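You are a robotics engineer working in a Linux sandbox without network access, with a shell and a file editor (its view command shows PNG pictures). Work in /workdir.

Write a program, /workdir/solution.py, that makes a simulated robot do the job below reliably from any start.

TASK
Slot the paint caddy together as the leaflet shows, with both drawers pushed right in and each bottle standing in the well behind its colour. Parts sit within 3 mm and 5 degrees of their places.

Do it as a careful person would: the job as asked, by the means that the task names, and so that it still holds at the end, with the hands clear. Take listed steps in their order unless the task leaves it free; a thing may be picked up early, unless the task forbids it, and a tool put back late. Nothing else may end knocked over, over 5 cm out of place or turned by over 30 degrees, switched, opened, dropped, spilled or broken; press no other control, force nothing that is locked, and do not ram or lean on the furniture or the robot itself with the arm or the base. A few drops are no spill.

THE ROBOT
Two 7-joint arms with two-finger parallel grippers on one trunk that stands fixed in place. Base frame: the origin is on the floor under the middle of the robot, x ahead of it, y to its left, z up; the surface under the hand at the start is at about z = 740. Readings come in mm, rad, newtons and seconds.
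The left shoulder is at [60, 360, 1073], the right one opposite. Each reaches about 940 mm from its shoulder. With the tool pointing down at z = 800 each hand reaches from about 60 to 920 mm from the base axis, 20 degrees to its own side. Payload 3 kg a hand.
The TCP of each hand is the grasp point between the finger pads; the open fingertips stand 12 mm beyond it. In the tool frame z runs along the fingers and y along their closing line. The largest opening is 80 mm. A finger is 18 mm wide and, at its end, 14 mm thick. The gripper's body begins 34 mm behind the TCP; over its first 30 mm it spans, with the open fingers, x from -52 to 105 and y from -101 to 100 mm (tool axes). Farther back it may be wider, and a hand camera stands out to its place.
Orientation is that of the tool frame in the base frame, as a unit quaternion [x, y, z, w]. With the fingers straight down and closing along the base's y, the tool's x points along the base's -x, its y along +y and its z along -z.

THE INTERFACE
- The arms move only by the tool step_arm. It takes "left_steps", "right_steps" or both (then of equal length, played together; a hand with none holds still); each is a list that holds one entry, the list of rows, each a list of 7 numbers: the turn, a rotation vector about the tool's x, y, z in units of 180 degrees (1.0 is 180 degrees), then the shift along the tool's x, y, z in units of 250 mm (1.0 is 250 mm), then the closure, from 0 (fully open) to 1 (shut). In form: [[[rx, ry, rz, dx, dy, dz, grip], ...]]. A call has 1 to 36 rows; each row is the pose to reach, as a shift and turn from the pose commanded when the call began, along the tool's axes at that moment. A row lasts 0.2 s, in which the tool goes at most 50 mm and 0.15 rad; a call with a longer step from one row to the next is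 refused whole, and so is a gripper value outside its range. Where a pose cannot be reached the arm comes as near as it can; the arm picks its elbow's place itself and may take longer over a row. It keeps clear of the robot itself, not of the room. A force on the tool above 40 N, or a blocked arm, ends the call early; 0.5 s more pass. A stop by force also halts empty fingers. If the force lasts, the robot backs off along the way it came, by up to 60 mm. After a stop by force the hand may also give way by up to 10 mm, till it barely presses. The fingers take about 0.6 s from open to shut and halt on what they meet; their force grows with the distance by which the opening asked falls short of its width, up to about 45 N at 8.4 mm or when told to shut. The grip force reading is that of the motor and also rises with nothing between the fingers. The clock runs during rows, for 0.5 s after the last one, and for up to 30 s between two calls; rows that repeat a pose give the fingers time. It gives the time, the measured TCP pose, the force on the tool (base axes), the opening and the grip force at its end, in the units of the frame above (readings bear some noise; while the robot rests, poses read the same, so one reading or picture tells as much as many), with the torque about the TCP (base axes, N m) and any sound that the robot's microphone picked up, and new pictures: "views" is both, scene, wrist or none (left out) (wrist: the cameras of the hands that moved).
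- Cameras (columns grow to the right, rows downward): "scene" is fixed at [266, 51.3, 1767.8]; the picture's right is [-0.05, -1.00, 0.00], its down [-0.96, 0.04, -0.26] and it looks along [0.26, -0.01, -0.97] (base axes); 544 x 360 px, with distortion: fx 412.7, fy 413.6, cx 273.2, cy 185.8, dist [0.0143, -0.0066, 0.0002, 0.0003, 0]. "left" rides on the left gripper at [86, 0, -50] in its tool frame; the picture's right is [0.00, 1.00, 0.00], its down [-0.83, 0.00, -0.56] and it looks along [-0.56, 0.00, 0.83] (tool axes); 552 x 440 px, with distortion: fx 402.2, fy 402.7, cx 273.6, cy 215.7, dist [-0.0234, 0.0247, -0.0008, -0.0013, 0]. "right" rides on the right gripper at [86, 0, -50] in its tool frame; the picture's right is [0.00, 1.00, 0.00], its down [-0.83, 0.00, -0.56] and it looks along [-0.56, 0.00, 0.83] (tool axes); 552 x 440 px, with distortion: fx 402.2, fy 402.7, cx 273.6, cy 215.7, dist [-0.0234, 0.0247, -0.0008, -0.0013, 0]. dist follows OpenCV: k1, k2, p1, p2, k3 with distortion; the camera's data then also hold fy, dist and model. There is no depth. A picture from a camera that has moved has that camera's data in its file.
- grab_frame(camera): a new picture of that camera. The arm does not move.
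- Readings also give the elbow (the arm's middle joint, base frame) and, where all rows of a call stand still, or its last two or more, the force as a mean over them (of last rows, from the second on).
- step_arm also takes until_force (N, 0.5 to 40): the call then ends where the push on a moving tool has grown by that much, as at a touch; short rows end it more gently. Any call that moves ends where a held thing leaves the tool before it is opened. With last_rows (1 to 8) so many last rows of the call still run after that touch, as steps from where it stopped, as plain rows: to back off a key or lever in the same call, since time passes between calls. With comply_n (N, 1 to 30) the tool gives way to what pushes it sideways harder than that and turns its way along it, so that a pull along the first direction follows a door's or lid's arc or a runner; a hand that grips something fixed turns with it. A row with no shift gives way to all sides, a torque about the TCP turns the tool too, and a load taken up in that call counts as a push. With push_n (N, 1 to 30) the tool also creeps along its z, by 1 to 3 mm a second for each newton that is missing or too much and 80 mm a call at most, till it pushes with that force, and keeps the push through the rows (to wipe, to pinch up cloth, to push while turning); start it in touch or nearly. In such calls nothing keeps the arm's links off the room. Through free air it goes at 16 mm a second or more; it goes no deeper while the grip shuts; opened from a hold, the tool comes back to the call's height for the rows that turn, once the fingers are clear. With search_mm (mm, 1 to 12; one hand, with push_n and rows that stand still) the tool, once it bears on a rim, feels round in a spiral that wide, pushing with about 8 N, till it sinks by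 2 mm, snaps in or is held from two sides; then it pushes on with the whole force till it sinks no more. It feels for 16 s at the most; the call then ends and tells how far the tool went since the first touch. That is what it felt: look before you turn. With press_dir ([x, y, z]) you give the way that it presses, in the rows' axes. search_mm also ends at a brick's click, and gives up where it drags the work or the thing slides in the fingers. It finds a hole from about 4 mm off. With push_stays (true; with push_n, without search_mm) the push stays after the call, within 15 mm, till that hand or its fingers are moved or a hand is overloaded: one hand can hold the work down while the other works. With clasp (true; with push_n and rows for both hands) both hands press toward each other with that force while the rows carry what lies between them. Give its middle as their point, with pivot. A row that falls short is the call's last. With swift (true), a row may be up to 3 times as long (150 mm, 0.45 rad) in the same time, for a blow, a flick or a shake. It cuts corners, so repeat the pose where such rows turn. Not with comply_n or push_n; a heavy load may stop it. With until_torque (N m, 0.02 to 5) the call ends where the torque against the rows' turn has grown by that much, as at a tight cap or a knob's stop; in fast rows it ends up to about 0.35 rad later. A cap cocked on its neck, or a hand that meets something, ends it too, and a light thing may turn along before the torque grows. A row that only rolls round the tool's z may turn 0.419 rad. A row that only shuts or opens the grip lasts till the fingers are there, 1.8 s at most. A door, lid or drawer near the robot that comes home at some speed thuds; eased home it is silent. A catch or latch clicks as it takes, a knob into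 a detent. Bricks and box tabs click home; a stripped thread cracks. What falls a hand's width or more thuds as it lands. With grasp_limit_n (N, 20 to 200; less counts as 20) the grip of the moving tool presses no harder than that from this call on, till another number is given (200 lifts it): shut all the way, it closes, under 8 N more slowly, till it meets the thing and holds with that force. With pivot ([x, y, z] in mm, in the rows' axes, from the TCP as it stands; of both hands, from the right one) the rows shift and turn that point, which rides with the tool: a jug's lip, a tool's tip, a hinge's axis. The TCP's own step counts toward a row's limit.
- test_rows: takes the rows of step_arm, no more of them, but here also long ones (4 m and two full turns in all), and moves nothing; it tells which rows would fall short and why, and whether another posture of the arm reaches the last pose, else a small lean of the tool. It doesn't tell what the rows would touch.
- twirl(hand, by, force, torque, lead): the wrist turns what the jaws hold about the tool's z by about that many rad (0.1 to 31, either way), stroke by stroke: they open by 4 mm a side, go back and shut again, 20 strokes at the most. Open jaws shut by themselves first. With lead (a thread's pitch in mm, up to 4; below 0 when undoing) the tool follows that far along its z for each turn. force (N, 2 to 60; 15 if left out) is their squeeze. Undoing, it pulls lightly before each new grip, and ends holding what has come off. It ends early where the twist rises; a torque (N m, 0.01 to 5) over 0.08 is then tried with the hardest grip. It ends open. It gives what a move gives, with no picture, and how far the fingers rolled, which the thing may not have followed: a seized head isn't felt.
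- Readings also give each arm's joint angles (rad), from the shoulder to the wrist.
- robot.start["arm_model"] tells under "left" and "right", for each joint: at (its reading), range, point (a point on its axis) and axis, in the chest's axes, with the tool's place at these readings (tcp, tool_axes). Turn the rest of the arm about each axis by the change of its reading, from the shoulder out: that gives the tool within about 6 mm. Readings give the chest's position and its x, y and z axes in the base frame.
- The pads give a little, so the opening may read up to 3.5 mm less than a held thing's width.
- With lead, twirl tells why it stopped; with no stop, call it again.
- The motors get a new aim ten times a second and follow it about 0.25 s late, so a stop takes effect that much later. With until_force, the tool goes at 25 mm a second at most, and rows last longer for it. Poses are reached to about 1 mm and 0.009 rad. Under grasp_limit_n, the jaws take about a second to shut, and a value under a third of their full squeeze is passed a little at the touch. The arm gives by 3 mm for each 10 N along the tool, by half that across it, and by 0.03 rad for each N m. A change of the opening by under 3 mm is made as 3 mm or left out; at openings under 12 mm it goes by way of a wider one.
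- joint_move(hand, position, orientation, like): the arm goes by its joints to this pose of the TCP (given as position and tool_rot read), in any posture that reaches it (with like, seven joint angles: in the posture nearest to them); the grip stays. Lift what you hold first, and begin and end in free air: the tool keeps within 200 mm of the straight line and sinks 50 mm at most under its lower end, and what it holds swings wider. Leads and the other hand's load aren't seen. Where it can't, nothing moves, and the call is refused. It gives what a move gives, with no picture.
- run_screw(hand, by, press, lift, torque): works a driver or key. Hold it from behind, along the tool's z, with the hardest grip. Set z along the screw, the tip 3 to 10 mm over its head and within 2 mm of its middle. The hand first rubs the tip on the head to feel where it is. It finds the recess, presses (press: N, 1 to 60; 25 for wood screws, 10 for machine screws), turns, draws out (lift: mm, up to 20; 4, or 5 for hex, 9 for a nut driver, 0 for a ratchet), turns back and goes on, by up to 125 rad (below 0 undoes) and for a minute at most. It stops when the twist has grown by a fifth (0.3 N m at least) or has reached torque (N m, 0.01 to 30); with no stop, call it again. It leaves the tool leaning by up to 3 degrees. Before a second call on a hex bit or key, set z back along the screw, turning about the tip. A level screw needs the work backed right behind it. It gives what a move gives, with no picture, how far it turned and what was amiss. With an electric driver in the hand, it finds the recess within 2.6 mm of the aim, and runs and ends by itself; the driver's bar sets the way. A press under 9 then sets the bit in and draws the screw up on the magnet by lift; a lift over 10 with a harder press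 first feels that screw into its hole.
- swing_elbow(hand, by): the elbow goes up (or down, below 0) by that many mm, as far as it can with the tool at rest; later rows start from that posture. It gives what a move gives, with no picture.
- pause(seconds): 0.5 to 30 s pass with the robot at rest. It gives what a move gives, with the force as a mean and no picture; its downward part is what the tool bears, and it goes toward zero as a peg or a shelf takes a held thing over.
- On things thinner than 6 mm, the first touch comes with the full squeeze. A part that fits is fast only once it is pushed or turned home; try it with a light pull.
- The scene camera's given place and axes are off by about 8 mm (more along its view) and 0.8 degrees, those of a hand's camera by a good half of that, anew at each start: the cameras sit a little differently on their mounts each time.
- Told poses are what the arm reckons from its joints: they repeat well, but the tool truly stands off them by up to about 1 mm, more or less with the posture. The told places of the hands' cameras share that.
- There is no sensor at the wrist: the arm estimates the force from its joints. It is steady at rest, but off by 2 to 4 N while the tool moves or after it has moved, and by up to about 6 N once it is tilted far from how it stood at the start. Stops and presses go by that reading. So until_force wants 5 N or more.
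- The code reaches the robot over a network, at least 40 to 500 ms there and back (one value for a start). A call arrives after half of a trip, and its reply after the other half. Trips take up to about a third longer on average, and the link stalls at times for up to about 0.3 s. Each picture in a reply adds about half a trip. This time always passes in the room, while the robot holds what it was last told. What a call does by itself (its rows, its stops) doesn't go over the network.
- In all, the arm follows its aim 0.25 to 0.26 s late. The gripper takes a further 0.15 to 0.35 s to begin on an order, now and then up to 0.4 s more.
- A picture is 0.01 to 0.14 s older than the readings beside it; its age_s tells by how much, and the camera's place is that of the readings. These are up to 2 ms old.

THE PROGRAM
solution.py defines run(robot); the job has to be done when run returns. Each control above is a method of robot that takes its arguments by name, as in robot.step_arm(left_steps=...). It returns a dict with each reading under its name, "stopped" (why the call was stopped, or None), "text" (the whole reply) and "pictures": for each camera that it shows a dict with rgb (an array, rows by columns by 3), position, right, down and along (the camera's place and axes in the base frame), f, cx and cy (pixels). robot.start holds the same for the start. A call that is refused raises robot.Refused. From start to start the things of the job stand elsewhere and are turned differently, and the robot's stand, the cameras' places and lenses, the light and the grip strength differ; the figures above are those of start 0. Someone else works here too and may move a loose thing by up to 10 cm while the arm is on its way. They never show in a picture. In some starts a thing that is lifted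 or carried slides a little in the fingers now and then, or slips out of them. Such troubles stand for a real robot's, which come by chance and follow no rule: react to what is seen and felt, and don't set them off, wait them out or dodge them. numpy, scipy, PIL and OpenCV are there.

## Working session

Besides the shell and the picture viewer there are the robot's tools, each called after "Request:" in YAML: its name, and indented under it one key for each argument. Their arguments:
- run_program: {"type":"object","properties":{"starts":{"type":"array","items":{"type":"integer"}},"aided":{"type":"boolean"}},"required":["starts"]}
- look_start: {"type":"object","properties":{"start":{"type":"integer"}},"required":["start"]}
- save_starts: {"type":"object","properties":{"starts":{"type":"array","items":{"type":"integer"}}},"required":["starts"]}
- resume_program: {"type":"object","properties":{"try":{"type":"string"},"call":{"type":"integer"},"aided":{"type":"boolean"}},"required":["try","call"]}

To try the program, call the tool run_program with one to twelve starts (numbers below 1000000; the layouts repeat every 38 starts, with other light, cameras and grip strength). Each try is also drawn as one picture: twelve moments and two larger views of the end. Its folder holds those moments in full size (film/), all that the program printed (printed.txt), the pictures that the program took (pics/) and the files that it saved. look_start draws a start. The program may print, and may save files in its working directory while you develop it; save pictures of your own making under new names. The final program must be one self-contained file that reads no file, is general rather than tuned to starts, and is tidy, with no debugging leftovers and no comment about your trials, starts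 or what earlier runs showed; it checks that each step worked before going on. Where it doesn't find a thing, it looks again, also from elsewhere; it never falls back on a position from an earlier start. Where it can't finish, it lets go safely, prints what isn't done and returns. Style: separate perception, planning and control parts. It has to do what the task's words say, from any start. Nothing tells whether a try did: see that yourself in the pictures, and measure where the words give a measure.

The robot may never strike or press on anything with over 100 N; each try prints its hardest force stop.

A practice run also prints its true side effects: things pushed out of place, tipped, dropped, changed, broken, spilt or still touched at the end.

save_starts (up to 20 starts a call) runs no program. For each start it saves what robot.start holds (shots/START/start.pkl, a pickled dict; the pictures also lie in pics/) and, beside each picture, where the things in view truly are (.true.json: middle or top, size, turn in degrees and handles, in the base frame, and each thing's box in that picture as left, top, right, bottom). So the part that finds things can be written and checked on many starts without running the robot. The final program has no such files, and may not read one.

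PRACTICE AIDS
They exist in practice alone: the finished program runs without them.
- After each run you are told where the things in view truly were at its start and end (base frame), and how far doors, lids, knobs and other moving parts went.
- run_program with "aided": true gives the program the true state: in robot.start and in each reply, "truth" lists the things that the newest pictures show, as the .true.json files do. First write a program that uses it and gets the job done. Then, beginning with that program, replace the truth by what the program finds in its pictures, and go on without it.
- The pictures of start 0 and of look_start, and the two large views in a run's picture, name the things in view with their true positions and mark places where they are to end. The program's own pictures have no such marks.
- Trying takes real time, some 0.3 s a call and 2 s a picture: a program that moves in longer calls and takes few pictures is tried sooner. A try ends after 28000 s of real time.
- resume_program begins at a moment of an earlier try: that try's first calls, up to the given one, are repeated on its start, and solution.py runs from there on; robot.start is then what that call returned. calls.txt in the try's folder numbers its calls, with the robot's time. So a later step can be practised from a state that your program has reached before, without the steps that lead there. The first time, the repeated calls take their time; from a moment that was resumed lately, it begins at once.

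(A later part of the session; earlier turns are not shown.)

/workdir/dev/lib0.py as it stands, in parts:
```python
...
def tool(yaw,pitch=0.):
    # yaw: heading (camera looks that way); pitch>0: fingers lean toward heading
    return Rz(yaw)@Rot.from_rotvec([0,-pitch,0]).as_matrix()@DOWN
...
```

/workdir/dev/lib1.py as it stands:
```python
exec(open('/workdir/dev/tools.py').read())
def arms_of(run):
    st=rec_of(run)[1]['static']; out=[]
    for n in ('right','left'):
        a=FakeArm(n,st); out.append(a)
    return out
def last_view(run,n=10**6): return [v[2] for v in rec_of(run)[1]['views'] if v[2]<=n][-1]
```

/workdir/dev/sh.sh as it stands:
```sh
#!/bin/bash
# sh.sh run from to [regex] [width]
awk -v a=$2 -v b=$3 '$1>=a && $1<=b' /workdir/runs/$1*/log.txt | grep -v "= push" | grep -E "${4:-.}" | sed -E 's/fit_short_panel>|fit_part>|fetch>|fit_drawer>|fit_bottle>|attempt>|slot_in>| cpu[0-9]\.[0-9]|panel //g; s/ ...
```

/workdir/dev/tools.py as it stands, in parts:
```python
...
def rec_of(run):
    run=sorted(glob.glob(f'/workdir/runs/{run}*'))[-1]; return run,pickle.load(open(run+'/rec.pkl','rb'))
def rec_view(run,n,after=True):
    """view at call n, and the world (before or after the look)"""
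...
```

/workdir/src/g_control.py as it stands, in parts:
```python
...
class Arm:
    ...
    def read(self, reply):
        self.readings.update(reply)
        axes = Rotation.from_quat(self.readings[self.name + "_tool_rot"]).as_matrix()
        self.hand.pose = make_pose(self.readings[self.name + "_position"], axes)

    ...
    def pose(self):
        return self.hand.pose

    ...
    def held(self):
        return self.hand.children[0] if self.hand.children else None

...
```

View /workdir/tmp/a.png

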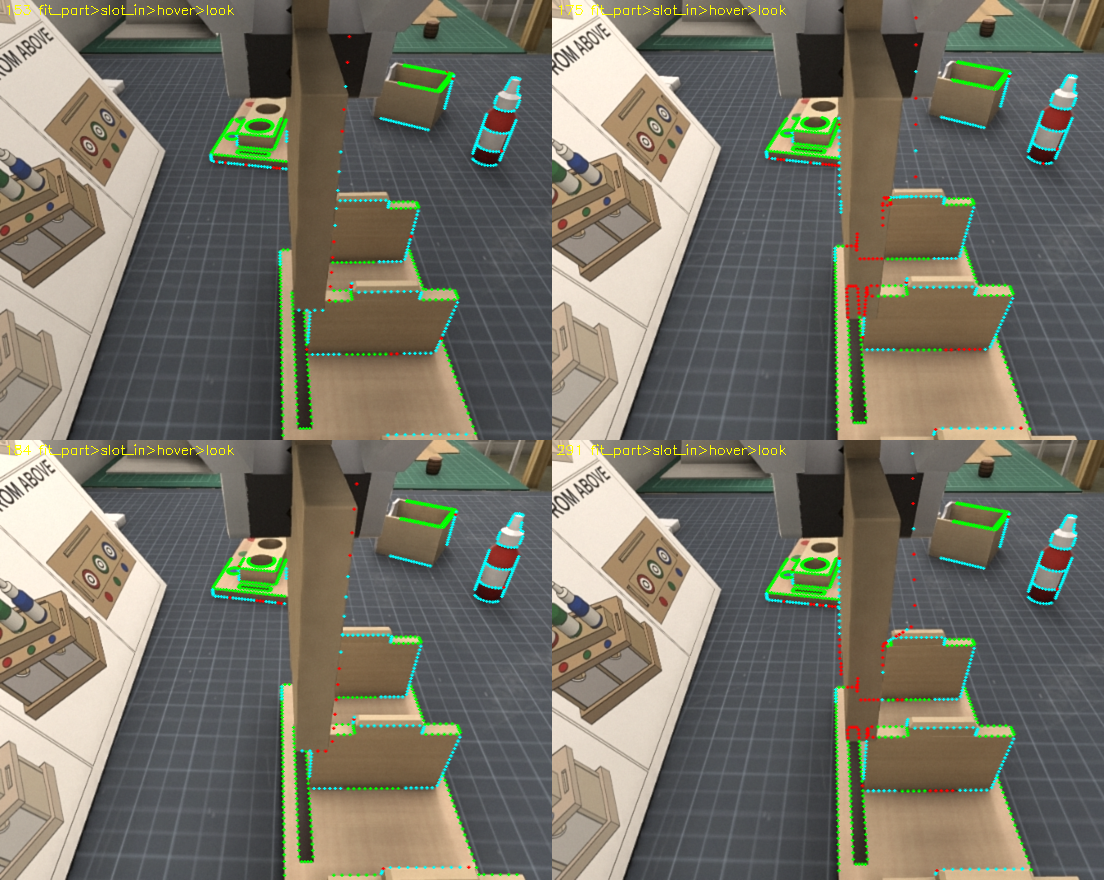

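```bash
cd /workdir && sed -n 90,130p dev/tools.py; cat > dev/e50.py <<'EOF'
# list true tilts of held panels over all recorded looks
exec(open('/workdir/dev/lib1.py').read())
rows=[]
for path in sorted(glob.glob('/workdir/runs/0*')):
    run=os.path.basename(path)
    if not os.path.exists(path+'/rec.pkl'): continue
    try: rec=rec_of(run)[1]
    except Exception: continue
    truth=dict(rec['truth'])
    for r in rec['views']:
        try:
            st=r[13]; held=[k for k,(p,_,_) in enumerate(st['parts'][:12]) if p is not None and p>=12]
        except Exception: continue
        if not held or held[0]<8 or r[12] is None or r[2] not in truth: continue
        try: v,w=rec_view(run,r[2],after=False)
        except Exception: continue
        t=w.parts[held[0]]; t.parent.pose=v.tool
        T=[x for x in truth[r[2]] if t.name.split()[0] in x['name']]
        if not T: continue
        c=t.pose[:3,3]; T=min(T,key=lambda x:np.linalg.norm(np.array(x['centre'])-c)); e=(c-T['centre'])@v.tool[:3,:3]; tilt=np.degrees(np.arccos(abs(t.pose[2,2]))); tt=min(T['tilt'],180-T['tilt'])
        rows.append((run,r[2],r[1],t.name,e,tilt,tt))
        if abs(tilt-tt)>3 or np.abs(e).max()>3.5: print(run,r[2],r[1][-30:],t.name,e.round(1),'tilt %.1f %.1f'%(tilt,tt),'centre in tool',t.local[:3,3].round(0))
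    rec_of.cache_clear()
print(len(rows)); pickle.dump(rows,open('/workdir/tmp/heldrows.pkl','wb'))
EOF
time python dev/e50.py
```

```text
    """view at call n, and the world (before or after the look)"""
    path,rec=rec_of(run); r=[v for v in rec['views'] if v[2]==n][0]
    h,tag,_,told,tool,opening,focal,centre,dist,err,cast,s0,s1,st=r
    v=View.__new__(View); pics=[f for f in sorted(glob.glob(f'{path}/pics/*.png'),key=lambda f:int(os.path.basename(f).split('_')[0])) if 'scene' not in f and not os.path.basename(f).startswith('000')]; pics=pics[len(pics)-len(rec['views']):]
    f=pics[[x[2] for x in rec['views']].index(n)]; assert h in f; v.rgb=cv2.imread(f)[...,::-1].astype(np.float32)
    v.told,v.tool,v.opening,v.focal,v.centre,v.distortion=told,tool,opening,focal,centre,dist
    v.mount=Mount(); v.mount.error=err; v.mount.cast=cast; v.error=np.zeros(6); v.memo={}; v.hand=h; v.tag=tag
    w=World(); hands=[Thing('right hand',None),Thing('left hand',None)]; allp=w.parts+hands
    for t,(p,loc,ch) in zip(allp,st['parts']): t.parent=None if p is None else allp[p]; t.children=[allp[c] for c in ch]; t.local=loc
    for t,f in zip(allp,st.get('fallen',[])): t.fallen=f
    w.site=st.get('site'); w.missing=[allp[k] for k in st['missing']]; w.bare=np.unpackbits(st['bare'])[:w.bare.size].reshape(w.bare.shape).astype(bool)
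    w.leaflet.pose=st['leaf'][0]; w.leaflet.shape=leaflet_shape(tuple(st['leaf'][1])); w.dot_votes=st['votes']
    if after and s1:
        for k,p in sorted(s1,key=lambda kp:w.parts[kp[0]].parent is not None): w.parts[k].pose=p
        w.missing=[t for k,t in enumerate(w.parts) if t.parent is None and k not in dict(s1)]
    return v,w
012_start0 97 97 fit_part>slot_in>hover>look short panel [-3.1 -0.6  4. ] tilt 0.1 1.0 centre in tool [-1.  0. 14.]
020_start4 45  fit_part>slot_in>line_up>look short panel [ -0.7   0.2 -12. ] tilt 0.1 0.0 centre in tool [ 0.  0. 14.]
020_start4 47  fit_part>slot_in>line_up>look short panel [-3.9  0.4 -7.3] tilt 0.1 2.0 centre in tool [-3.  0. 18.]
020_start4 52  fit_part>slot_in>line_up>look short panel [-3.7  0.5 -7.2] tilt 0.0 1.0 centre in tool [-3.  0. 19.]
020_start4 55  fit_part>slot_in>line_up>look short panel [-3.9 -0.1 -6.6] tilt 0.1 1.0 centre in tool [-3.  0. 19.]
020_start4 63 63 slot_in>hover>expect>look short panel [-3.7  0.  -8.3] tilt 0.3 1.0 centre in tool [-3.  0. 19.]
020_start4 66  fit_part>slot_in>line_up>look short panel [-1.2  0.1 -7.4] tilt 0.1 0.0 centre in tool [-1.  0. 19.]
020_start4 68  fit_part>slot_in>line_up>look short panel [-1.7  1.  -7. ] tilt 0.1 0.0 centre in tool [-2.  0. 20.]
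020_start4 70  fit_part>slot_in>line_up>look short panel [-2.7  0.4 -6.6] tilt 0.1 0.0 centre in tool [-2.  0. 20.]
020_start4 72  fit_part>slot_in>line_up>look short panel [-2.3  1.1 -6.4] tilt 0.1 0.0 centre in tool [-2.  0. 20.]
020_start4 77 77 slot_in>hover>expect>look short panel [-3.1  0.5 -7. ] tilt 0.0 0.0 centre in tool [-3.  0. 20.]
020_start4 81  fit_part>slot_in>line_up>look short panel [-2.3  0.2 -6.5] tilt 0.2 1.0 centre in tool [-2.  0. 20.]
020_start4 83  fit_part>slot_in>line_up>look short panel [-3.7  0.  -5.8] tilt 0.2 2.0 centre in tool [-3.  0. 21.]
020_start4 85  fit_part>slot_in>line_up>look short panel [-2.8 -0.  -5.8] tilt 0.3 2.0 centre in tool [-3.  0. 21.]
020_start4 87  fit_part>slot_in>line_up>look short panel [-2.6  0.5 -5.5] tilt 0.3 2.0 centre in tool [-3.  0. 22.]
020_start4 92 92 slot_in>hover>expect>look short panel [-2.9  0.3 -5.6] tilt 0.4 2.0 centre in tool [-2.  0. 21.]
020_start4 94  fit_part>slot_in>line_up>look short panel [-2.2  0.7 -5.5] tilt 0.3 2.0 centre in tool [-2.  0. 21.]
020_start4 99 99 slot_in>hover>expect>look short panel [-3.1  0.8 -5.8] tilt 0.4 3.0 centre in tool [-2.  0. 21.]
020_start4 101  put_down>slot_in>line_up>look short panel [-3.  -0.1 -5.7] tilt 0.4 3.0 centre in tool [-2.  0. 21.]
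020_start4 103  put_down>slot_in>line_up>look short panel [-1.8  0.5 -5.8] tilt 0.2 3.0 centre in tool [-1.  0. 21.]
020_start4 107 107 slot_in>hover>expect>look short panel [-1.8  0.8 -6.4] tilt 0.1 2.0 centre in tool [-1.  0. 21.]
020_start4 109  put_down>slot_in>line_up>look short panel [-1.2  0.2 -6.6] tilt 0.1 2.0 centre in tool [-1.  0. 21.]
020_start4 113 113 slot_in>hover>expect>look short panel [-1.6 -0.2 -6.4] tilt 0.2 2.0 centre in tool [-1.  0. 22.]
020_start4 116  put_down>slot_in>line_up>look short panel [-1.4  0.4 -6.1] tilt 0.3 2.0 centre in tool [-1.  0. 22.]
020_start4 118  put_down>slot_in>line_up>look short panel [-1.8  0.9 -5.9] tilt 0.2 2.0 centre in tool [-1.  0. 22.]
020_start4 122 122 slot_in>hover>expect>look short panel [-0.8  0.4 -6.8] tilt 0.2 2.0 centre in tool [-0.  1. 22.]
020_start4 124  put_down>slot_in>line_up>look short panel [-1.3 -0.1 -7.2] tilt 0.2 2.0 centre in tool [-0.  1. 22.]
020_start4 129 129 slot_in>hover>expect>look short panel [-1.2  0.2 -6.7] tilt 0.3 2.0 centre in tool [-1.  0. 22.]
020_start4 131  put_down>slot_in>line_up>look short panel [-1.8  0.6 -6.8] tilt 0.2 2.0 centre in tool [-1.  0. 22.]
020_start4 135 135 slot_in>hover>expect>look short panel [-1.4  0.3 -6.2] tilt 0.2 2.0 centre in tool [-0.  1. 22.]
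020_start4 137  put_down>slot_in>line_up>look short panel [-0.9  0.7 -6.2] tilt 0.2 2.0 centre in tool [-0.  1. 22.]
020_start4 139  put_down>slot_in>line_up>look short panel [-2.5  0.6 -5.7] tilt 0.3 2.0 centre in tool [-1.  0. 22.]
020_start4 143 143 slot_in>hover>expect>look short panel [-2.6  0.4 -6.5] tilt 0.4 1.0 centre in tool [-2.  1. 22.]
020_start4 145  put_down>slot_in>line_up>look short panel [-2.7  0.5 -5.5] tilt 0.3 1.0 centre in tool [-2.  1. 22.]
020_start4 147  put_down>slot_in>line_up>look short panel [-2.7  0.2 -6.4] tilt 0.2 1.0 centre in tool [-2.  1. 22.]
020_start4 149  put_down>slot_in>line_up>look short panel [-2.9  1.  -5.8] tilt 0.2 1.0 centre in tool [-2.  1. 22.]
020_start4 151  put_down>slot_in>line_up>look short panel [-2.8  0.5 -5.7] tilt 0.1 1.0 centre in tool [-2.  1. 22.]
020_start4 156 156 slot_in>hover>expect>look short panel [-3.6  0.6 -5.9] tilt 0.3 1.0 centre in tool [-2.  0. 22.]
020_start4 159  put_down>slot_in>line_up>look short panel [-2.6  1.  -6.6] tilt 0.3 1.0 centre in tool [-2.  0. 22.]
020_start4 164 164 slot_in>hover>expect>look short panel [-2.4  0.3 -6.3] tilt 0.4 2.0 centre in tool [-2.  0. 22.]
020_start4 166  put_down>slot_in>line_up>look short panel [-2.8  1.  -6.6] tilt 0.4 1.0 centre in tool [-2.  0. 22.]
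020_start4 170 170 slot_in>hover>expect>look short panel [-2.1  0.3 -6.8] tilt 0.2 1.0 centre in tool [-2.  0. 22.]
020_start4 172  put_down>slot_in>line_up>look short panel [-2.8  0.5 -6.1] tilt 0.3 1.0 centre in tool [-2.  0. 22.]
020_start4 176 176 slot_in>hover>expect>look short panel [-2.7  0.3 -6.7] tilt 0.3 2.0 centre in tool [-2.  0. 22.]
020_start4 178  put_down>slot_in>line_up>look short panel [-2.9  0.3 -5.6] tilt 0.2 2.0 centre in tool [-2.  0. 22.]
020_start4 180  put_down>slot_in>line_up>look short panel [-3.   0.2 -6.1] tilt 0.3 2.0 centre in tool [-2.  1. 22.]
020_start4 182  put_down>slot_in>line_up>look short panel [-2.8  0.5 -5.8] tilt 0.3 1.0 centre in tool [-2.  0. 22.]
020_start4 184  put_down>slot_in>line_up>look short panel [-2.7  0.3 -5.8] tilt 0.2 1.0 centre in tool [-2.  0. 22.]
020_start4 189 189 slot_in>hover>expect>look short panel [-2.7  0.3 -6.2] tilt 0.2 1.0 centre in tool [-2.  0. 22.]
020_start4 191  put_down>slot_in>line_up>look short panel [-2.3  0.1 -5.9] tilt 0.2 1.0 centre in tool [-2.  0. 22.]
020_start4 196 196 slot_in>hover>expect>look short panel [-2.9  0.7 -6. ] tilt 0.2 1.0 centre in tool [-2.  0. 22.]
020_start4 199  put_down>slot_in>line_up>look short panel [-2.7  0.2 -6.8] tilt 0.2 1.0 centre in tool [-2.  0. 22.]
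020_start4 203 203 slot_in>hover>expect>look short panel [-2.8  0.6 -6.1] tilt 0.1 1.0 centre in tool [-2.  1. 22.]
020_start4 206  put_down>slot_in>line_up>look short panel [-3.   0.4 -6.2] tilt 0.1 1.0 centre in tool [-2.  1. 22.]
020_start4 210 210 slot_in>hover>expect>look short panel [-2.9  0.  -6.2] tilt 0.2 1.0 centre in tool [-2.  0. 22.]
020_start4 213  put_down>slot_in>line_up>look short panel [-3.2  0.8 -6.8] tilt 0.2 1.0 centre in tool [-2.  0. 22.]
020_start4 215  put_down>slot_in>line_up>look short panel [-3.4  0.2 -6.5] tilt 0.2 1.0 centre in tool [-2.  0. 22.]
020_start4 217  put_down>slot_in>line_up>look short panel [-3.4 -0.1 -6.8] tilt 0.2 1.0 centre in tool [-2.  0. 22.]
020_start4 219  put_down>slot_in>line_up>look short panel [-3.6  0.6 -6.6] tilt 0.1 1.0 centre in tool [-2.  0. 22.]
020_start4 225 225 slot_in>hover>expect>look short panel [-5.3  0.4 -5.7] tilt 0.3 2.0 centre in tool [-2.  0. 22.]
020_start4 227  put_down>slot_in>line_up>look short panel [-5.1  0.9 -6.5] tilt 0.4 1.0 centre in tool [-2.  0. 22.]
020_start4 229  put_down>slot_in>line_up>look short panel [-4.8  0.9 -6.7] tilt 0.2 2.0 centre in tool [-2.  0. 22.]
020_start4 231  put_down>slot_in>line_up>look short panel [-5.3  0.3 -6.8] tilt 0.4 2.0 centre in tool [-2.  0. 22.]
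020_start4 233  put_down>slot_in>line_up>look short panel [-5.   0.9 -6.5] tilt 0.2 2.0 centre in tool [-2.  0. 22.]
020_start4 238 238 slot_in>hover>expect>look short panel [-5.8  0.  -6.2] tilt 0.2 1.0 centre in tool [-2.  0. 22.]
020_start4 240  put_down>slot_in>line_up>look short panel [-5.4  0.4 -6.4] tilt 0.2 1.0 centre in tool [-2.  0. 22.]
020_start4 243  put_down>slot_in>line_up>look short panel [-3.5  0.5 -5.7] tilt 0.3 1.0 centre in tool [-1.  0. 23.]
020_start4 248  put_down>slot_in>line_up>look short panel [-3.4  0.3 -5.8] tilt 0.3 1.0 centre in tool [-0.  0. 22.]
020_start4 252 252 slot_in>hover>expect>look short panel [-3.8  0.6 -5.9] tilt 0.2 2.0 centre in tool [-0.  1. 22.]
020_start4 254  put_down>slot_in>line_up>look short panel [-3.8  0.7 -5.7] tilt 0.2 2.0 centre in tool [-0.  1. 22.]
020_start4 258 258 slot_in>hover>expect>look short panel [-4.   0.7 -6.1] tilt 0.2 1.0 centre in tool [-0.  1. 23.]
020_start4 260  put_down>slot_in>line_up>look short panel [-4.   1.2 -5.9] tilt 0.6 1.0 centre in tool [-0.  1. 23.]
020_start4 264 264 slot_in>hover>expect>look short panel [-3.8  0.3 -5.4] tilt 0.3 2.0 centre in tool [-0.  0. 23.]
020_start4 266  put_down>slot_in>line_up>look short panel [-3.8  0.5 -5.4] tilt 0.3 2.0 centre in tool [-0.  0. 23.]
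020_start4 271 271 slot_in>hover>expect>look short panel [-3.7  0.5 -5.9] tilt 0.1 1.0 centre in tool [-0.  0. 23.]
020_start4 273  put_down>slot_in>line_up>look short panel [-3.8  0.3 -6.1] tilt 0.0 1.0 centre in tool [-0.  0. 23.]
020_start4 277 277 slot_in>hover>expect>look short panel [-3.2  0.6 -5.7] tilt 0.5 1.0 centre in tool [-0.  0. 23.]
020_start4 279  put_down>slot_in>line_up>look short panel [-3.7  0.8 -6. ] tilt 0.7 2.0 centre in tool [-0.  0. 23.]
020_start4 283 283 slot_in>hover>expect>look short panel [-3.9  0.8 -5.6] tilt 0.3 1.0 centre in tool [-0.  0. 23.]
020_start4 285  put_down>slot_in>line_up>look short panel [-4.1  0.9 -5.4] tilt 0.4 1.0 centre in tool [-0.  0. 23.]
020_start4 289 289 slot_in>hover>expect>look short panel [-3.   0.1 -5.9] tilt 0.4 2.0 centre in tool [-0.  0. 22.]
020_start4 292  put_down>slot_in>line_up>look short panel [-3.3  0.3 -5.8] tilt 0.3 1.0 centre in tool [-0.  0. 22.]
020_start4 297 297 slot_in>hover>expect>look short panel [-3.2  0.1 -5.6] tilt 0.3 1.0 centre in tool [-0.  0. 22.]
020_start4 299  put_down>slot_in>line_up>look short panel [-3.3  1.1 -6. ] tilt 0.4 1.0 centre in tool [-0.  1. 23.]
020_start4 303 303 slot_in>hover>expect>look short panel [-3.5  0.5 -5.2] tilt 0.4 1.0 centre in tool [-0.  0. 23.]
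020_start4 307  put_down>slot_in>line_up>look short panel [-3.1  0.9 -6.1] tilt 0.5 1.0 centre in tool [-0.  0. 23.]
020_start4 309  put_down>slot_in>line_up>look short panel [-4.1  0.6 -5.2] tilt 0.4 1.0 centre in tool [-0.  0. 23.]
020_start4 313 313 slot_in>hover>expect>look short panel [-3.7  0.2 -5.5] tilt 0.5 1.0 centre in tool [-0.  1. 23.]
020_start4 315  put_down>slot_in>line_up>look short panel [-4.2  0.1 -5.8] tilt 0.3 1.0 centre in tool [-0.  1. 23.]
020_start4 319 319 slot_in>hover>expect>look short panel [-3.6  0.7 -5.7] tilt 0.2 1.0 centre in tool [-0.  0. 22.]
020_start4 321  put_down>slot_in>line_up>look short panel [-3.7  0.8 -5.1] tilt 0.2 1.0 centre in tool [-0.  0. 22.]
020_start4 326 326 slot_in>hover>expect>look short panel [-3.3  1.3 -5.3] tilt 0.4 1.0 centre in tool [ 0.  0. 23.]
020_start4 328  put_down>slot_in>line_up>look short panel [-6.3  0.  -5.7] tilt 0.4 1.0 centre in tool [ 0.  0. 23.]
020_start4 331  put_down>slot_in>line_up>look short panel [-4.2  0.6 -5.5] tilt 0.2 1.0 centre in tool [ 2.  1. 23.]
020_start4 335 335 slot_in>hover>expect>look short panel [-4.2  0.5 -5.6] tilt 0.3 2.0 centre in tool [ 2.  0. 23.]
020_start4 337  put_down>slot_in>line_up>look short panel [-3.8  0.4 -6.1] tilt 0.3 2.0 centre in tool [ 2.  0. 23.]
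020_start4 339  put_down>slot_in>line_up>look short panel [ 0.6  0.9 -4. ] tilt 0.0 10.0 centre in tool [ 7.  1. 24.]
020_start4 343 343 slot_in>hover>expect>look short panel [-0.3  0.5 -4.3] tilt 0.0 10.0 centre in tool [ 7.  1. 24.]
020_start4 346  put_down>slot_in>line_up>look short panel [ 0.8  0.7 -4. ] tilt 0.6 9.0 centre in tool [ 7.  0. 24.]
020_start4 350 350 slot_in>hover>expect>look short panel [ 0.3  0.4 -3.9] tilt 0.1 9.0 centre in tool [ 7.  0. 24.]
020_start4 353  put_down>slot_in>line_up>look short panel [ 0.4 -0.4 -3.1] tilt 0.5 11.0 centre in tool [ 7.  0. 25.]
020_start4 357  wind_up>attempt>set_down>look short panel [-0.3  0.7 -3.1] tilt 0.5 12.0 centre in tool [ 6.  0. 25.]
021_start4 43 43 slot_in>hover>expect>look short panel [ -0.2  -0.3 -10.5] tilt 0.4 0.0 centre in tool [-0.  0. 14.]
022_start20 152 152 park>pick>hand_over>look back panel [-2.  -0.1 -8.3] tilt 45.0 45.0 centre in tool [-52.   0.  25.]
022_start20 161 recover>put_away>set_down>look back panel [ -4.7  -1.6 -10.6] tilt 86.2 89.0 centre in tool [-53.   0.  25.]
022_start22 131  fit_part>slot_in>line_up>look back panel [ 2.9 -0.1  8. ] tilt 0.3 19.0 centre in tool [-27.   0.  11.]
022_start22 136 136 slot_in>hover>expect>look back panel [ 3.4 -0.3  5.3] tilt 0.3 12.0 centre in tool [-26.   0.   5.]
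022_start22 138 138 slot_in>hover>expect>look back panel [5.9 0.1 6.3] tilt 0.1 13.0 centre in tool [-24.   0.   5.]
022_start22 141 141 slot_in>hover>expect>look back panel [ 4.7 -0.6  5.7] tilt 0.1 12.0 centre in tool [-24.  -0.   5.]
022_start22 144 144 slot_in>hover>expect>look back panel [ 5.6 -0.6  4.9] tilt 0.2 11.0 centre in tool [-25.  -0.   5.]
022_start22 147 147 slot_in>hover>expect>look back panel [ 4.4 -0.4  4.2] tilt 0.2 10.0 centre in tool [-25.  -0.   4.]
022_start22 150 150 slot_in>hover>expect>look back panel [ 4.2 -0.4  3.9] tilt 0.1 9.0 centre in tool [-26.  -0.   4.]
022_start22 152 152 slot_in>hover>expect>look back panel [ 4.9 -0.7  4.5] tilt 0.1 10.0 centre in tool [-25.  -0.   4.]
022_start22 154  wind_up>attempt>set_down>look back panel [ 5.3 -0.   5.2] tilt 0.2 11.0 centre in tool [-25.  -0.   5.]
027_start25 107 107 slot_in>hover>expect>look back panel [ 0.9  0.3 -8.9] tilt 0.3 0.0 centre in tool [-26.   0.  14.]
027_start25 109  fit_part>slot_in>line_up>look back panel [ 0.2  0.5 -8.5] tilt 0.3 0.0 centre in tool [-26.   0.  14.]
027_start26 126 126 slot_in>hover>expect>look back panel [ 0.1 -0.2 -8.5] tilt 0.3 1.0 centre in tool [-26.   0.  14.]
027_start26 129  fit_part>slot_in>line_up>look back panel [ 0.3 -0.2 -9.1] tilt 0.5 0.0 centre in tool [-26.   0.  14.]
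027_start27 108 108 slot_in>hover>expect>look back panel [-1.   0.2 -8.2] tilt 0.4 0.0 centre in tool [-26.   0.  14.]
027_start27 110  fit_part>slot_in>line_up>look back panel [-0.9  0.2 -7.7] tilt 0.2 0.0 centre in tool [-26.   0.  14.]
028_start28 46 46 fit_part>slot_in>hover>look short panel [ -0.6   1.  -11.2] tilt 0.4 1.0 centre in tool [ 0.  0. 14.]
028_start28 48  fit_part>slot_in>line_up>look short panel [ -0.3   0.3 -10.5] tilt 0.5 0.0 centre in tool [ 0.  0. 14.]
028_start29 47 47 fit_part>slot_in>hover>look short panel [ 0.8  0.3 -9.6] tilt 0.1 0.0 centre in tool [ 0.  0. 14.]
028_start29 49  fit_part>slot_in>line_up>look short panel [  0.7  -0.  -10.4] tilt 0.1 0.0 centre in tool [ 0.  0. 14.]
028_start29 108 08 fit_part>slot_in>hover>look back panel [-7.9  0.4 -9.8] tilt 0.4 24.0 centre in tool [-26.   0.  14.]
029_start37 214 14 put_down>slot_in>hover>look short panel [ 0.2 -0.3  3.8] tilt 0.3 0.0 centre in tool [ 0.  0. 14.]
032_start4 97  fit_part>slot_in>line_up>look short panel [ -1.    0.3 -12.4] tilt 0.2 0.0 centre in tool [-0.  0. 14.]
034_start7 64 64 fit_part>slot_in>hover>look short panel [ -0.1   1.1 -10.8] tilt 0.1 0.0 centre in tool [-0.  0. 14.]
034_start7 100 00 fit_part>slot_in>hover>look short panel [-1.  -1.  -9.5] tilt 0.2 0.0 centre in tool [-0.  0. 14.]
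035_start19 82  fit_part>slot_in>line_up>look short panel [ 2.9 -0.3 -3.7] tilt 0.1 2.0 centre in tool [ 2. -1. 11.]
035_start19 86 86 fit_part>slot_in>hover>look short panel [ 2.8 -0.4 -3.6] tilt 0.1 3.0 centre in tool [ 2. -1. 11.]
035_start19 88  fit_part>slot_in>line_up>look short panel [ 2.1 -0.9 -3.9] tilt 0.5 3.0 centre in tool [ 2. -1. 11.]
035_start19 92 92 fit_part>slot_in>hover>look short panel [ 2.2 -0.7 -3.7] tilt 0.2 3.0 centre in tool [ 2. -0. 10.]
035_start19 100  fit_part>slot_in>line_up>look short panel [ 2.7 -0.8 -3.6] tilt 0.2 3.0 centre in tool [ 2. -0. 11.]
035_start19 104 04 fit_part>slot_in>hover>look short panel [ 2.2 -0.  -3.8] tilt 0.4 2.0 centre in tool [ 2. -0. 11.]
035_start19 111 11 put_down>slot_in>hover>look short panel [ 2.7 -1.2 -3.8] tilt 0.1 3.0 centre in tool [ 2. -1. 11.]
035_start19 114  put_down>slot_in>line_up>look short panel [ 2.5 -0.4 -3.5] tilt 0.4 3.0 centre in tool [ 2. -1. 10.]
035_start19 120  put_down>slot_in>line_up>look short panel [ 2.1 -1.1 -4. ] tilt 0.4 2.0 centre in tool [ 2. -0. 10.]
035_start19 122  put_down>slot_in>line_up>look short panel [ 2.6 -0.8 -3.9] tilt 0.4 2.0 centre in tool [ 2. -0. 11.]
035_start19 128  put_down>slot_in>line_up>look short panel [ 2.9 -0.7 -4. ] tilt 0.1 3.0 centre in tool [ 2. -0. 10.]
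035_start19 130  put_down>slot_in>line_up>look short panel [ 2.8 -0.  -4.3] tilt 0.1 3.0 centre in tool [ 2. -0. 10.]
035_start19 134 34 put_down>slot_in>hover>look short panel [ 2.1 -0.8 -3.8] tilt 0.2 3.0 centre in tool [ 2. -0. 11.]
035_start19 136  put_down>slot_in>line_up>look short panel [ 2.5 -0.5 -3.6] tilt 0.3 3.0 centre in tool [ 2. -0. 10.]
035_start19 142  put_down>slot_in>line_up>look short panel [ 2.5 -0.1 -3.7] tilt 0.1 3.0 centre in tool [ 2. -0. 11.]
035_start20 51 51 fit_part>slot_in>hover>look short panel [-0.4  0.2 -6.1] tilt 0.2 1.0 centre in tool [ 0.  0. 14.]
037_start31 51 51 fit_part>slot_in>hover>look short panel [ -1.4  -0.3 -22.1] tilt 0.3 1.0 centre in tool [ 0.  0. 14.]
040_start83 159 59 fit_part>slot_in>hover>look short panel [  0.3  -0.1 -15.4] tilt 0.1 1.0 centre in tool [-0.  0. 13.]
040_start85 119 19 fit_part>slot_in>hover>look short panel [ -0.8  -0.  -14.4] tilt 0.3 0.0 centre in tool [-0.  0. 14.]
041_start88 169 69 put_down>slot_in>hover>look back panel [2.2 0.7 6.2] tilt 0.1 1.0 centre in tool [-5.  0. 35.]
041_start88 171 71 put_down>slot_in>hover>look back panel [ 1.7 -0.2  4.8] tilt 0.3 1.0 centre in tool [-5.  0. 35.]
041_start88 173 ing>look_round>view_point>look back panel [ 2.6 -0.   5.7] tilt 43.0 42.0 centre in tool [-5.  0. 35.]
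041_start88 197 ing>look_round>view_point>look back panel [ 1.9 -0.   1.8] tilt 45.2 42.0 centre in tool [-5.  0. 32.]
041_start88 205 ing>look_round>view_point>look back panel [1.4 0.6 1.8] tilt 45.1 42.0 centre in tool [-5.  0. 32.]
041_start88 207 ing>look_round>view_point>look back panel [2.  0.5 1.6] tilt 45.2 42.0 centre in tool [-5.  0. 32.]
041_start88 209 ing>look_round>view_point>look back panel [1.9 0.  2. ] tilt 45.2 42.0 centre in tool [-5.  0. 32.]
041_start88 215 ing>look_round>view_point>look back panel [2.2 0.1 2.1] tilt 45.3 42.0 centre in tool [-5.  0. 32.]
041_start88 225 ing>look_round>view_point>look back panel [2.1 0.7 2.1] tilt 45.0 42.0 centre in tool [-5.  0. 32.]
041_start88 227 ing>look_round>view_point>look back panel [ 1.9 -0.3  1.6] tilt 45.1 42.0 centre in tool [-5.  0. 32.]
041_start88 245 ing>look_round>view_point>look back panel [2.4 0.7 2. ] tilt 45.3 42.0 centre in tool [-5.  0. 32.]
041_start88 247 ing>look_round>view_point>look back panel [0.5 0.8 1.1] tilt 45.2 42.0 centre in tool [-5.  0. 31.]
041_start88 257 ing>look_round>view_point>look back panel [1.8 0.7 1.9] tilt 45.1 42.0 centre in tool [-5.  0. 32.]
041_start96 49 49 fit_part>slot_in>hover>look short panel [-1.1  0.5 -8.1] tilt 0.2 1.0 centre in tool [ 0.  0. 14.]
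041_start96 162 62 fit_part>slot_in>hover>look back panel [-2.8  0.1  4.6] tilt 0.2 0.0 centre in tool [-21.   0.  22.]
041_start96 165  fit_part>slot_in>line_up>look back panel [-2.6 -0.1  4.5] tilt 0.2 0.0 centre in tool [-21.   0.  22.]
041_start96 175 75 fit_part>slot_in>hover>look back panel [-4.2 -0.2  0.8] tilt 0.0 0.0 centre in tool [-21.   0.  22.]
041_start96 184 84 fit_part>slot_in>hover>look back panel [-4.1 -0.2  4.8] tilt 0.3 1.0 centre in tool [-21.   0.  22.]
041_start96 193 93 fit_part>slot_in>hover>look back panel [-5.  -0.4  2.6] tilt 0.2 0.0 centre in tool [-21.   0.  22.]
041_start96 196  fit_part>slot_in>line_up>look back panel [-5.4 -0.2  2.3] tilt 0.2 0.0 centre in tool [-21.   0.  22.]
041_start96 200 00 fit_part>slot_in>hover>look back panel [-4.5 -1.   2.3] tilt 0.2 0.0 centre in tool [-21.  -0.  23.]
041_start96 209 09 fit_part>slot_in>hover>look back panel [-5.2  0.1  6.4] tilt 0.1 0.0 centre in tool [-21.   0.  22.]
041_start96 212  fit_part>slot_in>line_up>look back panel [-5.5 -0.5  5.5] tilt 0.1 0.0 centre in tool [-21.   0.  22.]
041_start99 98 98 fit_part>slot_in>hover>look short panel [  0.1   0.3 -11.4] tilt 0.2 0.0 centre in tool [-0.  0. 14.]
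1279
real	0m17.229s
user	0m14.678s
sys	0m0.422s
```

```bash
cd /workdir && bash dev/sh.sh 041_start96 140 165 . 190; cat src/g_control.py
```

```text
 140 299.2 r view_point>travel>go>move 13 [714.3, -126.5, 926.5] F [-2, -1, -1] w 79.5
 141 299.2 r LOOK confirm>view_point holder:1.0/0.1 top:2.0/0.4 base:1.2/0.1 
 141 299.2 CONFIRM short True [ 0.1 0.11 -0.09] [ 0.19 -0.08 0.22] [ 0.86 35. ]
 141 299.2 ===== fit_part
 141 299.2 PICK back 1.0 l w6 lean 15>15 tcp [-26. 0. 16.]
 142 301.5 l pick>grip>set_opening 2 [400.0, 480.1, 1079.7] F [0, 1, -2] w 23.5
 143 305.0 r travel>withdraw>go>move 13 [399.2, -480.3, 1080.3] F [0, 2, 0] w 79.5
 144 309.1 l grip>travel>go>move 15 [742.7, 153.9, 858.9] F [1, -1, -2] w 23.5
 145 309.1 l LOOK pick>grip>expect holder:0.9/0.2 top:2.2/0.2 base:1.4/0.1 
 146 311.2 l pick>grip>move 2 [743.8, 153.5, 844.2] F [1, 2, -1] w 23.5
 147 314.8 l pick>grip>feel 13 [744.1, 153.8, 795.2] F [1, 1, 0] w 23.5
 148 314.8 l LOOK pick>grip holder:0.6/0.2 base:0.6/0.1 
 149 317.2 l pick>grip>close_on>set_opening 2 [744.0, 153.9, 794.9] F [2, 1, 0] w 5.6
 150 318.8 l pick>move 3 [744.1, 153.8, 806.7] F [2, 2, -1] w 5.6
 151 320.9 l pick>lift>move 6 [743.5, 154.2, 919.1] F [1, 0, -2] w 5.6
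 152 323.6 l hover>travel>go>move 9 [757.3, -35.0, 919.1] F [0, 0, -1] w 5.6
 153 323.6 l LOOK hover top:2.1/0.0 base:0.3/0.1 drawer:1.6/0.6 red bottle:1.3/0.0 HELD back d=[5.29 0.07 3.8 ] r=[-0.02 11.77 0.45] sup=[ 0.83 23. ] 
 154 330.9 l regrip>travel>go>move 23 [500.7, 225.1, 934.8] F [0, 0, -2] w 5.6
 155 339.0 l hover>regrip>feel 36 [501.3, 225.0, 794.2] F [0, 1, -1] w 5.6
 156 340.5 l hover>regrip>feel 3 [501.8, 224.7, 786.6] F [-4, 1, 10] w 5.6
 157 342.7 l hover>regrip>set_opening 2 [502.0, 224.7, 786.7] F [-1, 0, -1] w 10.6
 158 343.8 l hover>regrip>feel 1 [500.3, 225.9, 781.8] F [-1, 1, -1] w 10.6
 159 345.6 l hover>regrip>set_opening 2 [500.0, 225.6, 781.8] F [-1, 0, -1] w 5.6
 160 347.9 l hover>regrip>lift>move 7 [499.9, 225.4, 918.2] F [0, 0, -1] w 5.6
 161 353.0 l hover>travel>go>move 21 [758.4, -33.9, 918.4] F [2, -1, -3] w 5.6
 162 353.0 l LOOK hover top:0.4/0.2 base:0.3/0.0 drawer:0.2/0.2 red bottle:0.3/0.0 HELD back d=[-0. 0. -0.] r=[ 0. -0. 0.] sup=[ 0.49 45. ] 
 163 358.4 l move 13 [758.9, -33.9, 807.5] F [1, -1, -2] w 5.6
 164 359.7 l line_up>move 2 [753.2, -33.7, 807.5] F [1, 1, -2] w 5.6
 165 359.7 l LOOK line_up base:0.6/0.1 red bottle:0.2/0.0 HELD back d=[9.38 0.09 6.19] r=[-0.35 18.57 0.28] sup=[ 0.83 18. ] 
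# ======================================================================================
# Control
# ======================================================================================

class Setback(Exception):
    """A step has not worked. The job takes stock and tries it again."""


class Arm:
    """One arm with its gripper and camera. A part that it holds is seated in its hand."""

    def __init__(self, robot, name, readings):
        self.robot, self.name, self.readings = robot, name, readings
        chest = make_pose(readings["chest position"], np.transpose(readings["chest axes"]))
        self.reach = Reach(readings["arm_model"][name], chest)
        self.mount = Mount()
        self.hand = Thing(name + " hand", None)
        self.read({})
        self.aim, self.asked_opening, self.grasp = self.pose, OPEN, None
        self.fell_short = False
        self.rest = tool_pose((400, 480 * self.reach.side, 1080), 0.0)

    def read(self, reply):
        self.readings.update(reply)
        axes = Rotation.from_quat(self.readings[self.name + "_tool_rot"]).as_matrix()
        self.hand.pose = make_pose(self.readings[self.name + "_position"], axes)

    @property
    def pose(self):
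        return self.hand.pose

    @property
    def opening(self):
        return self.readings[self.name + "_grip_width"]

    @property
    def held(self):
        return self.hand.children[0] if self.hand.children else None

    @property
    def hold(self):
        """The grasp as the part now sits in the fingers, with the opening that it takes to let go."""
        return replace(self.grasp, pose=inv(self.held.local), opening=min(self.grasp.width + 12, OPEN))

    @property
    def at_rest(self):
        return gap(self.pose, self.rest)[0] < 10

    @property
    def joints(self):
        return self.readings[self.name + "_joint angles"]

    @property
    def wound(self):
        """How far the upper arm is turned about itself; with the elbow up this is small."""
        return abs(self.joints[2])

    @property
    def tangled(self):
        """Whether straight moves have run a joint to its end or soon will, as with a wrist that has flipped over."""
        return self.fell_short or self.wound > np.pi / 2 or abs(self.joints[4]) > np.pi / 2 and self.joints[5] < -0.15

    def boxes(self):
        """Boxes round the hand and what it holds, in the tool's axes."""
        loads = [carry(thing.local, thing.shape.corners) for thing in self.hand.children]
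        return np.array([*hand_boxes(self.opening), *([load.min(0), load.max(0)] for load in loads)])

    def view_of(self, reply):
        return View(reply["pictures"][self.name], self.mount, self.pose, self.opening)

    def command(self, control, **arguments):
        try:
            reply = control(**arguments)
        except self.robot.Refused as refusal:
            raise Setback(f"the robot refused an order for the {self.name} hand: {refusal}") from refusal
        self.read(reply)
        return reply

    def look(self):
        return self.view_of(self.command(self.robot.grab_frame, camera=self.name))

    def raise_elbow(self):
        """From move to move the elbow drifts to the side, till a joint comes to its end. Bring it back up."""
        if self.wound > 0.4:
            self.command(self.robot.swing_elbow, hand=self.name, by=200)

    def unwind(self):
        """Rise as well as the joints allow, and high above the table go back by the joints to the posture of rest."""
        for _ in range(8):
            if (rise := self.rest[2, 3] - self.pose[2, 3]) > 25:
                self.follow(self.reach.line(self.aim, self.reach.within(shift(z=rise) @ self.aim), STEADY))
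        if self.pose[2, 3] < self.rest[2, 3] - 80:
            raise Setback(f"the {self.name} hand does not get up")
        self.command(self.robot.joint_move, hand=self.name, position=self.rest[:3, 3].tolist(),
                     orientation=Rotation.from_matrix(self.rest[:3, :3]).as_quat().tolist(),
                     like=self.readings["arm_model"][self.name]["at"])
        self.aim, self.fell_short = self.pose, False

    def follow(self, poses, **options):
        """Run through the poses, one to a row. Returns False if the robot stopped on the way."""
        for first in range(0, len(poses), 36):
            batch = poses[first:first + 36]
            steps = inv(self.aim) @ np.array(batch)
            rows = [[*map(float, (*twist(step) / np.pi, *step[:3, 3] / 250, 1 - self.asked_opening / OPEN))] for step in steps]
            reply = self.command(self.robot.step_arm, **{self.name + "_steps": [rows]}, **options)
            # The commanded pose is not told; it is reckoned from the rows and drawn toward the readings.
            error = inv(batch[-1]) @ self.pose
            astray = reply["stopped"] or np.linalg.norm(error[:3, 3]) > 3 or np.linalg.norm(twist(error)) > 0.025
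            self.aim = self.pose if astray else batch[-1] @ nudge(0.2 * np.r_[error[:3, 3], twist(error)])
            if self.held and not self.has_hold():
                raise Setback(f"the {self.held.name} has slipped out of the fingers")
            if reply["stopped"]:
                return False
        return True

    def move(self, *waypoints, pace=FAST):
        """Move in straight lines through free air, with a halt at each corner."""
        for way in (waypoints, waypoints[-1:]):
            legs = [leg for leg in zip((self.aim, *way), way) if change(*leg) > 0.1]
            if not self.follow([pose for leg in legs for pose in (*self.reach.line(*leg, pace), leg[1])]):
                break
            distance, angle = gap(self.pose, way[-1])
            if distance < 6 and angle < 0.06:
                return
            self.raise_elbow()
        else:
            self.fell_short = True
        raise Setback(f"the {self.name} hand did not get where it was sent")

    def settle(self, target, tolerance):
        """Get the held part as near to a pose as the joints' friction allows, by a few small corrections."""
        for _ in range(5):
            if misfit(self.held, target) < tolerance:
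                break
            error = inv(self.pose) @ self.tool_for(target)
            self.move(self.aim @ nudge(0.6 * np.r_[error[:3, 3], twist(error)]), pace=GENTLE)

    def tool_for(self, target):
        """The tool's pose that puts the held part at the target."""
        return target @ inv(self.held.local)

    def feel(self, *waypoints, force=8.0):
        """Move slowly through the waypoints till something resists. Returns whether it got to the last."""
        legs = zip((self.aim, *waypoints), waypoints)
        return self.follow([pose for leg in legs for pose in self.reach.line(*leg, (4.0, 0.03))], until_force=force)

    def set_opening(self, opening):
        opening = float(np.clip(opening, 0, OPEN))
        if opening != self.asked_opening:
            self.asked_opening = opening
            self.follow([self.aim] * 2)

    def close_on(self, grasp):
        """Shut the fingers. Returns whether they hold something of the width expected."""
        self.set_opening(0)
        return grasp.width - 4 < self.opening < grasp.width + 2.5

    def take(self, thing, grasp):
        """Note that the fingers have closed on a part: the pads centre it and set it square between them."""
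        error = inv(grasp.pose) @ inv(thing.pose) @ self.pose
        thing.seat(self.hand, inv(grasp.pose @ nudge(np.r_[error[:3, 3], twist(error)] * (1, 0, 1, 0, 1, 0))))
        self.grasp = grasp

    def has_hold(self):
        return self.opening > self.grasp.width - 4

    def let_go(self):
        opening = self.hold.opening
        self.held.unseat()
        self.set_opening(opening)
```

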